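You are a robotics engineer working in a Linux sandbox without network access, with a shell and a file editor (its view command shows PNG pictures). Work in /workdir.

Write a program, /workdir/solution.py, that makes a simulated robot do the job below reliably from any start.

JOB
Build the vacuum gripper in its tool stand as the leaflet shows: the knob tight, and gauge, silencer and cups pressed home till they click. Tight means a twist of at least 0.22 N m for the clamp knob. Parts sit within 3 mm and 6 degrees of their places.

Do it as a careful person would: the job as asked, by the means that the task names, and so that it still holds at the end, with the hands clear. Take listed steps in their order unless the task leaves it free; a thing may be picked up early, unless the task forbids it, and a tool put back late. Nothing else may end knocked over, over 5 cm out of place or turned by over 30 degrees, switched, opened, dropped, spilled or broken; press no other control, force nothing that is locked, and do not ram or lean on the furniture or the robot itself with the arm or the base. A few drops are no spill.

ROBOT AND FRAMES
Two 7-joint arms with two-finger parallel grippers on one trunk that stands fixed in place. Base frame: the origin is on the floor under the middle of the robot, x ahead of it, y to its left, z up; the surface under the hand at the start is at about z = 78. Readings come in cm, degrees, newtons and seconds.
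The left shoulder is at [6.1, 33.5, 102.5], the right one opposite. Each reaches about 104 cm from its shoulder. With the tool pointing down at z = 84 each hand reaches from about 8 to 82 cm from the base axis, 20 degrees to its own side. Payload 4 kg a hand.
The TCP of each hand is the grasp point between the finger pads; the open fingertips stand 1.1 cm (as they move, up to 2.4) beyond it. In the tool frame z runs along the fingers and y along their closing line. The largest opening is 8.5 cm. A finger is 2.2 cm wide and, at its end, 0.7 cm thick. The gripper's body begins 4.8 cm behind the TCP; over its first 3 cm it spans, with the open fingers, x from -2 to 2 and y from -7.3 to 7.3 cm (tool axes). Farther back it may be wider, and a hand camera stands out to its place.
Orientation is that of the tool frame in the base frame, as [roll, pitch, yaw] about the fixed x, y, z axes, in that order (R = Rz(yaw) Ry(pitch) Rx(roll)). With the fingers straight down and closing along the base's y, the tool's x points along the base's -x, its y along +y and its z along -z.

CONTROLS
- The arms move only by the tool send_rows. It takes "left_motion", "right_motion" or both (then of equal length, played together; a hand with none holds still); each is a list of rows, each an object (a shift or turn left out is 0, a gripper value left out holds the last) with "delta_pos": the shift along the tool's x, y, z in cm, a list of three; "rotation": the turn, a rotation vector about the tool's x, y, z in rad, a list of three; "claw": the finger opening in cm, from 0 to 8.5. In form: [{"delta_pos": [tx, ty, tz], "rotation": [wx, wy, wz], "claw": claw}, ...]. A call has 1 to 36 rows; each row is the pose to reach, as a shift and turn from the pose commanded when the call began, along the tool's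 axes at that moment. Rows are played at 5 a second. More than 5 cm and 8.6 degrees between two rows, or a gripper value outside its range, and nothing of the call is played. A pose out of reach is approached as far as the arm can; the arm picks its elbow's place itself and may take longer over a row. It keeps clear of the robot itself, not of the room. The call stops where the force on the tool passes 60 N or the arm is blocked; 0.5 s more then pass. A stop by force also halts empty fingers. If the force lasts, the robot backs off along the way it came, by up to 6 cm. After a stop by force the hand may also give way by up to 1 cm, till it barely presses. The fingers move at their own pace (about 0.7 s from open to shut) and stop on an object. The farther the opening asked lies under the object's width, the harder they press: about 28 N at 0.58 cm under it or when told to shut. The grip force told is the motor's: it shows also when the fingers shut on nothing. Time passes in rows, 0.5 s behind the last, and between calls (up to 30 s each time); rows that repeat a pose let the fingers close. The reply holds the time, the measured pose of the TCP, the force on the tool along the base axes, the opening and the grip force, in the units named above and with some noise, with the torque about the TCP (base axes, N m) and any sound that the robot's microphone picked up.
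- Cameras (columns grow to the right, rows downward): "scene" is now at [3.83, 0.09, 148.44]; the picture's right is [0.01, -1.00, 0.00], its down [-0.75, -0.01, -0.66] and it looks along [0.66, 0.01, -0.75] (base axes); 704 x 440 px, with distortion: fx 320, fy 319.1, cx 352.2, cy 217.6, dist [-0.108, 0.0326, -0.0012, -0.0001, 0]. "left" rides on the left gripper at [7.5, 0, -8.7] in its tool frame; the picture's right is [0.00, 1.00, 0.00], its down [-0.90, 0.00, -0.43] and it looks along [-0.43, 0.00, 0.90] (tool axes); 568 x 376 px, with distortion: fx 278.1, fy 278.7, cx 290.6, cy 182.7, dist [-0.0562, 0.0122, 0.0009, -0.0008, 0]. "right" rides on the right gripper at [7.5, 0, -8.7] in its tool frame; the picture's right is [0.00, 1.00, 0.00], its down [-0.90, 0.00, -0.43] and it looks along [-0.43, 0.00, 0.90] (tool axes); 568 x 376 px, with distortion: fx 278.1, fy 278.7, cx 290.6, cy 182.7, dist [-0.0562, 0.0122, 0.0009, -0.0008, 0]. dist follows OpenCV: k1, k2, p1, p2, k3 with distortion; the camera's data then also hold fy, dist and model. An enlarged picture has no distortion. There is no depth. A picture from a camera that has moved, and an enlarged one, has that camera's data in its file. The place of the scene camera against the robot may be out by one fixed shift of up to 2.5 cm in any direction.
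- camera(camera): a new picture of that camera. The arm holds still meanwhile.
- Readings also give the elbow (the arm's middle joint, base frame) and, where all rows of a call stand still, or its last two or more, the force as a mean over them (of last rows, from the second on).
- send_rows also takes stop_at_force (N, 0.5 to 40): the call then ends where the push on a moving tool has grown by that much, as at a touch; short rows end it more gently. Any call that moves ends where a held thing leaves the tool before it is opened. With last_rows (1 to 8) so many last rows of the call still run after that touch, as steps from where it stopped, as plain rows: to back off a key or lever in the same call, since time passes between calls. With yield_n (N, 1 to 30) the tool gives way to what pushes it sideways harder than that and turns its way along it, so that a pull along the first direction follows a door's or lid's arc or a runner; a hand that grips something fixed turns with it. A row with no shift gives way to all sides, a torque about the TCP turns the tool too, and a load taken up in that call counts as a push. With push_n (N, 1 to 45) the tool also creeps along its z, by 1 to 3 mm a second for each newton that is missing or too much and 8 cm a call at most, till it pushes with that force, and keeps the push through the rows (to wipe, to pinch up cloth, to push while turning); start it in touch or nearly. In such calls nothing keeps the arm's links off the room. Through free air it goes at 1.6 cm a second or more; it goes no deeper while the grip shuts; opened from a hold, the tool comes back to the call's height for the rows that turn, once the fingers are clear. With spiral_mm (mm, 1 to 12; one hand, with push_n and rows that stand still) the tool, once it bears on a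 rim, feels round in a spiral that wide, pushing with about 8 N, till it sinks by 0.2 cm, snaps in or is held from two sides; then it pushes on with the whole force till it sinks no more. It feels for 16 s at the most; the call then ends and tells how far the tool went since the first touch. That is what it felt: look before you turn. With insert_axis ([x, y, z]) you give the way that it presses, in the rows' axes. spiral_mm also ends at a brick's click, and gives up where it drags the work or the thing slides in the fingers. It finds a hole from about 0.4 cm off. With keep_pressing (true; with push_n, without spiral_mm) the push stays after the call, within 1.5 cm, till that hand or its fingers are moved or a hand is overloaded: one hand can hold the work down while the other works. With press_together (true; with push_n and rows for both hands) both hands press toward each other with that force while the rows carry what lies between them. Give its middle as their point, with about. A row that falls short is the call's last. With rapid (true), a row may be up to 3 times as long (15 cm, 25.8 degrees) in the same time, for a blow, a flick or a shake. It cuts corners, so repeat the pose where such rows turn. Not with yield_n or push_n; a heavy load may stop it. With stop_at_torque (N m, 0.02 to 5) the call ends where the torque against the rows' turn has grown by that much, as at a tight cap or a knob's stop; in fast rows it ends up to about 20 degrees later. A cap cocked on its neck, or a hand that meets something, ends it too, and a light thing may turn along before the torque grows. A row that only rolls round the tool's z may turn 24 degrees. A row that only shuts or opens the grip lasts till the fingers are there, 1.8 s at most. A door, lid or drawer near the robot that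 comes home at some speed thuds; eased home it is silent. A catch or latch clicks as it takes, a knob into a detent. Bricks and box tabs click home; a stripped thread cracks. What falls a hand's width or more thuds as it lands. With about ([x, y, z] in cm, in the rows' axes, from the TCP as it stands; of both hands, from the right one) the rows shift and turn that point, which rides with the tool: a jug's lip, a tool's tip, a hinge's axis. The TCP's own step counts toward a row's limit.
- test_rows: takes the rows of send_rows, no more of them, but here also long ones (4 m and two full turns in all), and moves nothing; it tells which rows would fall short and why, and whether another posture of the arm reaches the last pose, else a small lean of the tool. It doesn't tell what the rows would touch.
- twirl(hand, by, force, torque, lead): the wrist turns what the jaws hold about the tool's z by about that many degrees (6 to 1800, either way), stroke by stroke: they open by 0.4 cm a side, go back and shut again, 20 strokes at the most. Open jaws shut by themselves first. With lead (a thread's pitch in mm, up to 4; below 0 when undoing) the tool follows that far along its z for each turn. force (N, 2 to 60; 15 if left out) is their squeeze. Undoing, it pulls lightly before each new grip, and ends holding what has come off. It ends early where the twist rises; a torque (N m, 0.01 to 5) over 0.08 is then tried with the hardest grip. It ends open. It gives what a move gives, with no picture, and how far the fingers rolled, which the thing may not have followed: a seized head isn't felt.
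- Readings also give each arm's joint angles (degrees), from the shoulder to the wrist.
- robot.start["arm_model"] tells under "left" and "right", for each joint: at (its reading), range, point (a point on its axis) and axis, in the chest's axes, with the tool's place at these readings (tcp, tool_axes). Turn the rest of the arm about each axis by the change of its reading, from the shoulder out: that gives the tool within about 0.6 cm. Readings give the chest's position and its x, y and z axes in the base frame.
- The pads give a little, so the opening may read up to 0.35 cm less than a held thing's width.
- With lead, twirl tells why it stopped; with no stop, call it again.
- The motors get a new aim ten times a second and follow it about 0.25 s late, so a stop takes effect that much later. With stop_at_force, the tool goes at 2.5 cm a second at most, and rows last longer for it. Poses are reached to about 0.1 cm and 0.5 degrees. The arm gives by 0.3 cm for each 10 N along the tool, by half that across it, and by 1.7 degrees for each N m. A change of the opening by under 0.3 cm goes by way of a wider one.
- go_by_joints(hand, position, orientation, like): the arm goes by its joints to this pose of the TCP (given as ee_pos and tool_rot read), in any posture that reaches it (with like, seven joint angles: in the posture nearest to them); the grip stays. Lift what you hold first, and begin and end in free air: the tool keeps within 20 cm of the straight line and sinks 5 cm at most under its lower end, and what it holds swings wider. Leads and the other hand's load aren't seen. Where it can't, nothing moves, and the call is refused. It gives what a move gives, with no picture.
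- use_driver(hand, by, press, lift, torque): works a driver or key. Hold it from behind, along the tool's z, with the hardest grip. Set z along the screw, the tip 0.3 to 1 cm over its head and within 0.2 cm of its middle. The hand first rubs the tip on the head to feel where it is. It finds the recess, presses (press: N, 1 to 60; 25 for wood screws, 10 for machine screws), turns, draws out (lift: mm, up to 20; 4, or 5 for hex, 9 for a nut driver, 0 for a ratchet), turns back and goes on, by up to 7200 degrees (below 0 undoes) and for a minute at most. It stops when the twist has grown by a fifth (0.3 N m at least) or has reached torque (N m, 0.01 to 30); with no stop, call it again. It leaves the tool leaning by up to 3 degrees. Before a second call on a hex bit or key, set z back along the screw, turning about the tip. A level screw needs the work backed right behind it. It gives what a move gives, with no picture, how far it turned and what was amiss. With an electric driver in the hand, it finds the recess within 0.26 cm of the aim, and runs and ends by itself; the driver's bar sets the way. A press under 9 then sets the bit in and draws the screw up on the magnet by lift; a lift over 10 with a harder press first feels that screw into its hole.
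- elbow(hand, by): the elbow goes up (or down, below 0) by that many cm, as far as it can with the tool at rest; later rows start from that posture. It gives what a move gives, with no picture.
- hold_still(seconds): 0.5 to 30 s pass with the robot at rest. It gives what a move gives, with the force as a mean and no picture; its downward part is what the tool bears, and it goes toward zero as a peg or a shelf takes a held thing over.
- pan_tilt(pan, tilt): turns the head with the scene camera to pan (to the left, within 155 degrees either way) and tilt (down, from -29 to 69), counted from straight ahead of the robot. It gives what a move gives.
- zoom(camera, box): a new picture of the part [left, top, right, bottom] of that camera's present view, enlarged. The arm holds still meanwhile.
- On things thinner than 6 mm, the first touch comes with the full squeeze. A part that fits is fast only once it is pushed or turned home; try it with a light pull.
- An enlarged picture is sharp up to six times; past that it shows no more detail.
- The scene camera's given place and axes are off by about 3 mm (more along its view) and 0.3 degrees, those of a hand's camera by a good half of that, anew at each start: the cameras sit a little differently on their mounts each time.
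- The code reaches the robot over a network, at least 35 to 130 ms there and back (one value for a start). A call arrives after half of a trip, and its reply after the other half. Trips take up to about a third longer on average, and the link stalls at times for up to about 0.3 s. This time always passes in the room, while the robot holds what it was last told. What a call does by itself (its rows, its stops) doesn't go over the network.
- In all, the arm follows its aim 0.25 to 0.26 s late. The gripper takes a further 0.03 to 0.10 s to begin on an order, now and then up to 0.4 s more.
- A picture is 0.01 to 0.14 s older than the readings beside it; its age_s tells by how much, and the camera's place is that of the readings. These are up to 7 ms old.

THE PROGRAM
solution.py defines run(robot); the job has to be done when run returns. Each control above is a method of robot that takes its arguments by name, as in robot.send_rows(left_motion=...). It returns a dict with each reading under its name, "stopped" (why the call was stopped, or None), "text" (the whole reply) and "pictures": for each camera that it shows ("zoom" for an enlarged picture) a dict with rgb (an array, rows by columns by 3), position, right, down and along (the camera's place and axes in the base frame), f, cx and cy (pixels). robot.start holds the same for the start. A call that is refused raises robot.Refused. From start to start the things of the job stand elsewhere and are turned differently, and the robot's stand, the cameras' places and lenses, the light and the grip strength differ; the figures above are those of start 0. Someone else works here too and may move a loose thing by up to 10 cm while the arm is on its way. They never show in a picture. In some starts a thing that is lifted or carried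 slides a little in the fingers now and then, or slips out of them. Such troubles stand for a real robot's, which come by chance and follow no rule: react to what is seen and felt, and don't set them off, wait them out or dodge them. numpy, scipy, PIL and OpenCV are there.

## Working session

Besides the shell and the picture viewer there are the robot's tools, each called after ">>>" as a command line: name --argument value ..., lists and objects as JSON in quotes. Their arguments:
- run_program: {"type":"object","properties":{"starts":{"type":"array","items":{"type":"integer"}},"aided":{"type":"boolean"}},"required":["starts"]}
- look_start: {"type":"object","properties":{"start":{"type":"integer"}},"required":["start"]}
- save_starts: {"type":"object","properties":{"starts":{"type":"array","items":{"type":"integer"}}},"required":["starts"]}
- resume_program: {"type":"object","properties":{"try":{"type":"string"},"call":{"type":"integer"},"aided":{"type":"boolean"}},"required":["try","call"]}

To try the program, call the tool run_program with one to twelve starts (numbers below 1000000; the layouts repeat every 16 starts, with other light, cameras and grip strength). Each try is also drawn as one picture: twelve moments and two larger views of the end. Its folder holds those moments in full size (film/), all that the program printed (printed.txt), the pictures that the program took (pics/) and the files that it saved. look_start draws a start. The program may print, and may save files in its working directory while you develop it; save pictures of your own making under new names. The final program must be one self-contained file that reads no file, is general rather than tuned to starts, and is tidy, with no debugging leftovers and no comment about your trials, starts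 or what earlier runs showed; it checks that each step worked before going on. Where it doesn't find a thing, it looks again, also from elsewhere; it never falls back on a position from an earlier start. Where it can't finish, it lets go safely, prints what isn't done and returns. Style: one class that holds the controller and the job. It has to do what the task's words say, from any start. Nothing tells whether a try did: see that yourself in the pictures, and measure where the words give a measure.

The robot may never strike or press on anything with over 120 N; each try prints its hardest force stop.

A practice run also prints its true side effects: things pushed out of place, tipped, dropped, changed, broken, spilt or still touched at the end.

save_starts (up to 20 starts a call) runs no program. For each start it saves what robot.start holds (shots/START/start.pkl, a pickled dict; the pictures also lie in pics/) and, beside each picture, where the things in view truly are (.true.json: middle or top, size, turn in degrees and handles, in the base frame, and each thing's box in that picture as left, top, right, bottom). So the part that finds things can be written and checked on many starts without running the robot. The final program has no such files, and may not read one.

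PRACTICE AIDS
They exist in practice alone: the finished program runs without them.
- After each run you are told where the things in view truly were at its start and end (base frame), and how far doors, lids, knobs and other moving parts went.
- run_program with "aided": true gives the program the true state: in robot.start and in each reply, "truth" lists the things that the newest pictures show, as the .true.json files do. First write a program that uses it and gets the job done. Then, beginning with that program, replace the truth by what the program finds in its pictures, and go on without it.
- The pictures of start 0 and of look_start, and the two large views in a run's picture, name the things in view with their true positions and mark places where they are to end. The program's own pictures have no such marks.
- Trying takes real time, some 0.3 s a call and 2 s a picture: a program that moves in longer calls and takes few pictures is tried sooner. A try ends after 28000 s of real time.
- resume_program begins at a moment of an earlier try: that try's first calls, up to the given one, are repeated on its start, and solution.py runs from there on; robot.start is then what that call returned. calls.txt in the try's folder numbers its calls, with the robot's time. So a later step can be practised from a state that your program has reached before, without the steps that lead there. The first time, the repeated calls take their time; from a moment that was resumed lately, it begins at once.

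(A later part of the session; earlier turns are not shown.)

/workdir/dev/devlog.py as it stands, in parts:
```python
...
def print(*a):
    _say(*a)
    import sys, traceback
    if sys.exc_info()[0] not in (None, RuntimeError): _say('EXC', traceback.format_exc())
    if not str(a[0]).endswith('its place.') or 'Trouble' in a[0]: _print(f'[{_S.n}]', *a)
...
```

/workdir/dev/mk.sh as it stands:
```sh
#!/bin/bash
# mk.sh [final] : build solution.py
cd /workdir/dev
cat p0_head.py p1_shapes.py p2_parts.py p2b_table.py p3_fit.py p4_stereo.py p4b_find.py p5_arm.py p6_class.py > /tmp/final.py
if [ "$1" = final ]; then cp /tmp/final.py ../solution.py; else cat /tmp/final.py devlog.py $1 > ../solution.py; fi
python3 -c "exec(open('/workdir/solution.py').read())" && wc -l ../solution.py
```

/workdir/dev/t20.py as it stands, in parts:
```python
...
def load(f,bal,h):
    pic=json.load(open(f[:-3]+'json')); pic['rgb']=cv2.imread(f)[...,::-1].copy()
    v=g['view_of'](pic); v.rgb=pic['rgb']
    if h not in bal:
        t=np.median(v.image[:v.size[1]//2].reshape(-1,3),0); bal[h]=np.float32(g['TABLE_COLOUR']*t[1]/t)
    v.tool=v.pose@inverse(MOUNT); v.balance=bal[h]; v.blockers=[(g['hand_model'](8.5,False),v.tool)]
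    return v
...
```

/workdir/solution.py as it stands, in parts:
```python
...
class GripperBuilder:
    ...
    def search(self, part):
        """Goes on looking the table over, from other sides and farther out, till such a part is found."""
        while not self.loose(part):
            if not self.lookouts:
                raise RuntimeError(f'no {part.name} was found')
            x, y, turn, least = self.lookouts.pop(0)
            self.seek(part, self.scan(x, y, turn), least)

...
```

View /tmp/s.png

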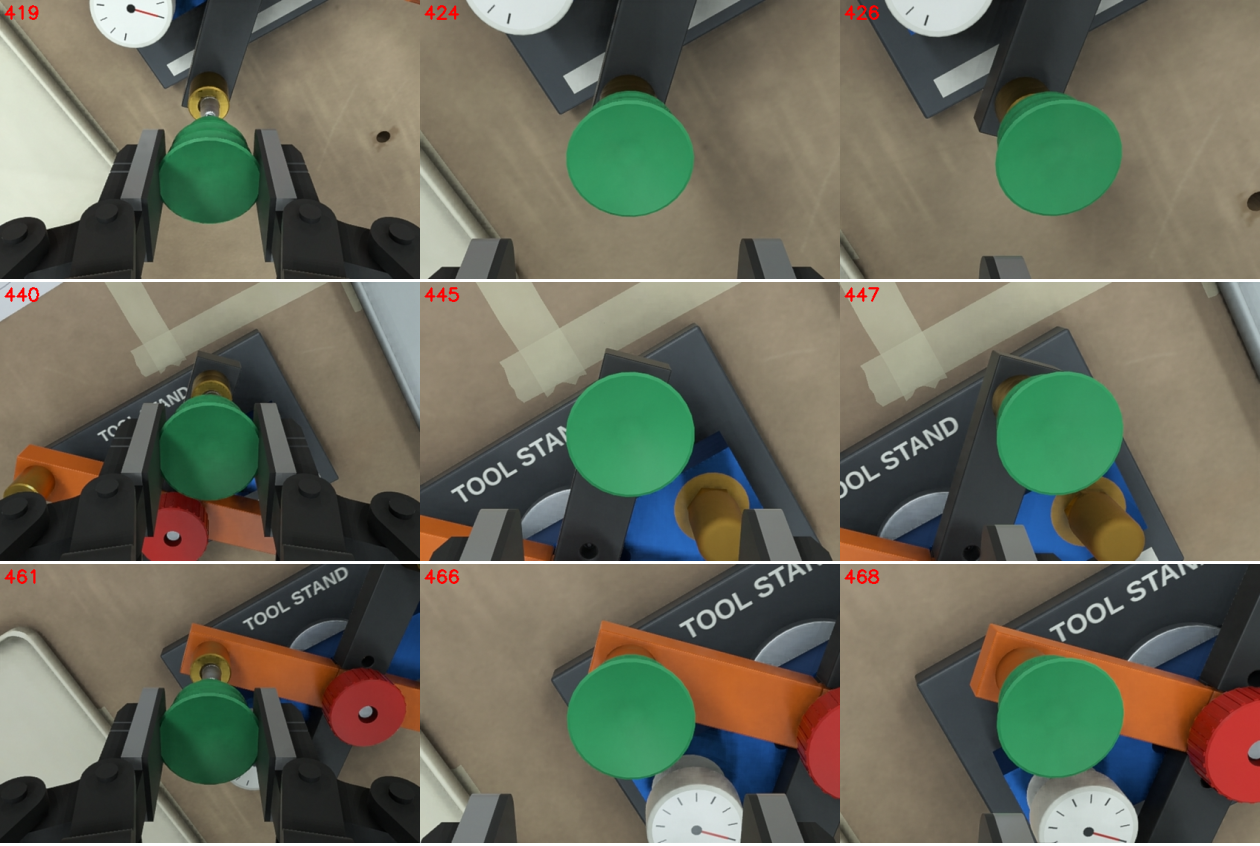

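>>> run_program --starts '[260,261,262,263]'

```text
start 260: the program ran to its end; ended at 1277 s after 523 calls; force stops 0; side effects: none; picture: runs/036_start260/film.png
truly, at the start (base frame, cm): tool stand middle [66.5, -3.0, 78.8], turned 9.0 degrees; tool flange middle [83.4, 17.0, 81.4], turned 1.0 degrees; ejector block middle [58.8, 26.1, 79.9], turned -90.0 degrees; black cross arm middle [52.3, -4.0, 80.1], turned 97.0 degrees; orange cross arm middle [69.1, 13.9, 80.5], turned -142.0 degrees; spacer sleeve middle [64.7, -25.9, 79.3], turned 90.0 degrees; spacer sleeve middle [65.3, -14.4, 78.9], turned 73.0 degrees; spacer sleeve middle [52.9, -31.7, 78.9], turned -133.0 degrees; spacer sleeve middle [75.9, -26.6, 79.3], turned -65.0 degrees; clamp knob middle [58.5, -13.7, 78.9], turned 140.0 degrees; vacuum gauge middle [65.0, -39.7, 80.4], turned -55.0 degrees; bronze silencer middle [56.7, -37.1, 80.5], turned -99.0 degrees; suction cup middle [79.8, -6.3, 79.4], turned 101.0 degrees; suction cup middle [77.3, -16.9, 79.3], turned 117.0 degrees; suction cup middle [63.3, -31.5, 79.7], turned 154.0 degrees; suction cup middle [62.4, -46.4, 79.7], turned -122.0 degrees
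truly, at the end (base frame, cm): tool stand middle [66.5, -3.0, 78.8], turned 9.0 degrees; tool flange middle [66.5, -3.0, 82.2], turned 10.0 degrees; ejector block middle [66.5, -3.0, 81.7], turned 9.0 degrees; black cross arm middle [66.6, -3.0, 84.7], turned 54.0 degrees; orange cross arm middle [66.5, -3.0, 84.7], turned 144.0 degrees; spacer sleeve middle [60.7, 1.2, 84.9], turned 124.0 degrees; spacer sleeve middle [62.4, -8.9, 84.9], turned 157.0 degrees; spacer sleeve middle [70.7, 2.9, 84.9], turned -123.0 degrees; spacer sleeve middle [72.4, -7.3, 84.9], turned -46.0 degrees; clamp knob middle [66.5, -3.0, 84.9], turned -72.0 degrees; vacuum gauge middle [61.0, -3.9, 83.6], turned -60.0 degrees; bronze silencer middle [72.1, -2.1, 83.7], turned -109.0 degrees; suction cup middle [70.7, 2.8, 87.2], turned 125.0 degrees; suction cup middle [72.4, -7.2, 87.2], turned 126.0 degrees; suction cup middle [60.7, 1.2, 87.2], turned -61.0 degrees; suction cup middle [62.4, -8.9, 87.2], turned 82.0 degrees
The tool flange is in its place.
The ejector block is in its place.
The black cross arm is in its place.
Trouble: the orange cross arm is not seen in its place.
Trouble: the orange cross arm is not where it was seen.
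The orange cross arm is in its place.
The clamp knob is in its place.
Trouble: the vacuum gauge is not where it was seen.
The vacuum gauge is in its place.
The silencer is in its place.
The spacer sleeve is in its place.
The spacer sleeve is in its place.
The spacer sleeve is in its place.
The spacer sleeve is in its place.
The suction cup is in its place.
The suction cup is in its place.
The suction cup is in its place.
The suction cup is in its place.
The vacuum gripper is built.

start 261: the program ran to its end; ended at 1091 s after 466 calls; force stops 0; side effects: none; picture: runs/036_start261/film.png
truly, at the start (base frame, cm): tool stand middle [61.3, -2.5, 78.8], turned -91.0 degrees; tool flange middle [48.6, -4.6, 81.4], turned 82.0 degrees; ejector block middle [57.1, 29.4, 79.9], turned 92.0 degrees; black cross arm middle [75.2, 8.7, 80.1], turned -124.0 degrees; orange cross arm middle [66.6, 25.4, 80.5], turned 64.0 degrees; spacer sleeve middle [46.5, 4.7, 78.9], turned -173.0 degrees; spacer sleeve middle [49.9, -11.4, 78.9], turned 33.0 degrees; spacer sleeve middle [68.8, -32.1, 79.3], turned -105.0 degrees; spacer sleeve middle [56.3, -37.7, 79.3], turned -8.0 degrees; clamp knob middle [76.7, -22.5, 78.9], turned 15.0 degrees; vacuum gauge middle [51.8, -29.2, 80.4], turned -155.0 degrees; bronze silencer middle [46.0, -25.0, 80.1], turned 65.0 degrees; suction cup middle [71.2, -3.1, 79.3], turned 131.0 degrees; suction cup middle [69.7, -15.4, 79.5], turned 28.0 degrees; suction cup middle [67.5, -37.0, 79.7], turned -155.0 degrees; suction cup middle [59.4, -27.0, 79.7], turned -42.0 degrees
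truly, at the end (base frame, cm): tool stand middle [61.3, -2.5, 78.8], turned -91.0 degrees; tool flange middle [61.3, -2.5, 82.2], turned -90.0 degrees; ejector block middle [61.3, -2.5, 81.7], turned -91.0 degrees; black cross arm middle [61.3, -2.6, 84.7], turned 134.0 degrees; orange cross arm middle [61.3, -2.5, 84.7], turned 44.0 degrees; spacer sleeve middle [56.3, 2.6, 84.9], turned 172.0 degrees; spacer sleeve middle [66.6, 2.5, 84.9], turned 43.0 degrees; spacer sleeve middle [66.4, -7.7, 84.9], turned -149.0 degrees; spacer sleeve middle [56.2, -7.5, 84.9], turned -94.0 degrees; clamp knob middle [61.3, -2.5, 84.9], turned 70.0 degrees; vacuum gauge middle [61.4, 3.1, 83.6], turned -92.0 degrees; bronze silencer middle [61.3, -8.1, 83.7], turned 63.0 degrees; suction cup middle [66.4, -7.7, 87.2], turned 130.0 degrees; suction cup middle [66.5, 2.5, 87.2], turned -4.0 degrees; suction cup middle [56.3, 2.6, 87.2], turned -170.0 degrees; suction cup middle [56.1, -7.5, 87.2], turned -28.0 degrees
The tool flange is in its place.
The ejector block is in its place.
The black cross arm is in its place.
The orange cross arm is in its place.
The clamp knob is in its place.
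The vacuum gauge is in its place.
The silencer is in its place.
Trouble: the spacer sleeve slipped out of the fingers.
The spacer sleeve is in its place.
The spacer sleeve is in its place.
The spacer sleeve is in its place.
The spacer sleeve is in its place.
The suction cup is in its place.
The suction cup is in its place.
The suction cup is in its place.
The suction cup is in its place.
The vacuum gripper is built.

start 262: the program ran to its end; ended at 2149 s after 769 calls; force stops 0; side effects: none; picture: runs/036_start262/film.png
truly, at the start (base frame, cm): tool stand middle [62.9, 2.7, 78.8], turned -89.0 degrees; tool flange middle [51.1, 3.3, 81.4], turned -24.0 degrees; ejector block middle [51.1, 36.4, 79.9], turned 90.0 degrees; black cross arm middle [77.9, 32.8, 80.1], turned 110.0 degrees; orange cross arm middle [70.8, 14.7, 80.1], turned -1.0 degrees; spacer sleeve middle [46.6, -8.0, 78.9], turned 180.0 degrees; spacer sleeve middle [62.5, -8.6, 78.9], turned 72.0 degrees; spacer sleeve middle [57.3, -35.9, 79.3], turned -44.0 degrees; spacer sleeve middle [50.5, -33.6, 79.3], turned -40.0 degrees; clamp knob middle [72.3, 5.5, 78.9], turned 89.0 degrees; vacuum gauge middle [58.4, -23.1, 80.4], turned 96.0 degrees; bronze silencer middle [51.4, -4.3, 80.1], turned -123.0 degrees; suction cup middle [76.2, -18.6, 79.3], turned -43.0 degrees; suction cup middle [77.1, -3.7, 79.3], turned 159.0 degrees; suction cup middle [58.3, -14.0, 79.7], turned -71.0 degrees; suction cup middle [69.3, -29.6, 79.7], turned -30.0 degrees
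truly, at the end (base frame, cm): tool stand middle [62.9, 2.7, 78.8], turned -89.0 degrees; tool flange middle [62.9, 2.7, 82.2], turned -90.0 degrees; ejector block middle [62.9, 2.8, 81.7], turned -90.0 degrees; black cross arm middle [63.0, 2.7, 84.7], turned -45.0 degrees; orange cross arm middle [62.9, 2.7, 84.7], turned 46.0 degrees; spacer sleeve middle [68.0, 7.9, 84.9], turned -121.0 degrees; spacer sleeve middle [57.9, -2.5, 84.9], turned 57.0 degrees; spacer sleeve middle [57.9, 7.9, 84.9], turned -59.0 degrees; spacer sleeve middle [68.1, -2.4, 84.9], turned 5.0 degrees; clamp knob middle [62.9, 2.7, 84.9], turned 42.0 degrees; vacuum gauge middle [62.9, 8.4, 83.6], turned -135.0 degrees; bronze silencer middle [62.9, -2.8, 83.7], turned -30.0 degrees; suction cup middle [68.1, -2.4, 87.2], turned -12.0 degrees; suction cup middle [68.0, 7.9, 87.2], turned 69.0 degrees; suction cup middle [57.9, -2.5, 87.2], turned -70.0 degrees; suction cup middle [57.9, 7.8, 87.2], turned -106.0 degrees
Trouble: the tool flange slipped out of the fingers.
The tool flange is in its place.
The ejector block is in its place.
The black cross arm is in its place.
The orange cross arm is in its place.
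The clamp knob is in its place.
Trouble: the vacuum gauge was not gripped.
Trouble: the vacuum gauge does not sit in the fingers as it should.
Trouble: the vacuum gauge does not sit in the fingers as it should.
Trouble: the vacuum gauge does not sit in the fingers as it should.
Trouble: the vacuum gauge does not sit in the fingers as it should.
Trouble: the vacuum gauge does not sit in the fingers as it should.
Trouble: the vacuum gauge slipped out of the fingers.
Trouble: the vacuum gauge is not where it was seen.
The vacuum gauge is in its place.
The silencer is in its place.
The spacer sleeve is in its place.
The spacer sleeve is in its place.
The spacer sleeve is in its place.
The spacer sleeve is in its place.
The suction cup is in its place.
The suction cup is in its place.
The suction cup is in its place.
The suction cup is in its place.
The vacuum gripper is built.

start 263: the program ran to its end; ended at 1016 s after 439 calls; force stops 0; side effects: none; picture: runs/036_start263/film.png
truly, at the start (base frame, cm): tool stand middle [64.7, -1.7, 78.8], turned -103.0 degrees; tool flange middle [77.4, 13.6, 81.4], turned 61.0 degrees; ejector block middle [52.1, 30.5, 79.9], turned -91.0 degrees; black cross arm middle [66.5, 25.6, 80.5], turned -91.0 degrees; orange cross arm middle [58.1, 24.2, 80.5], turned 86.0 degrees; spacer sleeve middle [75.7, -21.8, 78.9], turned -89.0 degrees; spacer sleeve middle [77.8, -13.1, 78.9], turned 176.0 degrees; spacer sleeve middle [51.8, -38.4, 79.3], turned 15.0 degrees; spacer sleeve middle [51.7, -23.1, 79.3], turned 8.0 degrees; clamp knob middle [53.6, -11.1, 78.9], turned -169.0 degrees; vacuum gauge middle [68.3, -34.3, 80.4], turned -11.0 degrees; bronze silencer middle [76.1, -2.1, 80.1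], turned 108.0 degrees; suction cup middle [49.7, 3.3, 79.3], turned 17.0 degrees; suction cup middle [66.0, -17.9, 79.7], turned 98.0 degrees; suction cup middle [53.8, -30.2, 79.7], turned 43.0 degrees; suction cup middle [58.1, -21.9, 79.7], turned -131.0 degrees
truly, at the end (base frame, cm): tool stand middle [64.7, -1.7, 78.8], turned -103.0 degrees; tool flange middle [64.7, -1.7, 82.2], turned 78.0 degrees; ejector block middle [64.7, -1.6, 81.7], turned -103.0 degrees; black cross arm middle [64.7, -1.6, 84.7], turned 122.0 degrees; orange cross arm middle [64.7, -1.7, 84.7], turned -148.0 degrees; spacer sleeve middle [68.5, -7.7, 84.9], turned -147.0 degrees; spacer sleeve middle [70.9, 2.2, 84.9], turned 120.0 degrees; spacer sleeve middle [60.9, 4.4, 84.9], turned 31.0 degrees; spacer sleeve middle [58.7, -5.5, 84.9], turned 102.0 degrees; clamp knob middle [64.7, -1.7, 84.9], turned -23.0 degrees; vacuum gauge middle [66.0, 3.8, 83.6], turned -102.0 degrees; bronze silencer middle [63.5, -7.1, 83.7], turned 137.0 degrees; suction cup middle [60.8, 4.5, 87.2], turned 48.0 degrees; suction cup middle [70.8, 2.2, 87.2], turned -140.0 degrees; suction cup middle [68.5, -7.7, 87.2], turned 61.0 degrees; suction cup middle [58.6, -5.5, 87.2], turned -54.0 degrees
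The tool flange is in its place.
The ejector block is in its place.
The black cross arm is in its place.
The orange cross arm is in its place.
Trouble: the clamp knob was not gripped.
The clamp knob is in its place.
The vacuum gauge is in its place.
The silencer is in its place.
The spacer sleeve is in its place.
The spacer sleeve is in its place.
The spacer sleeve is in its place.
The spacer sleeve is in its place.
The suction cup is in its place.
The suction cup is in its place.
The suction cup is in its place.
The suction cup is in its place.
The vacuum gripper is built.
```

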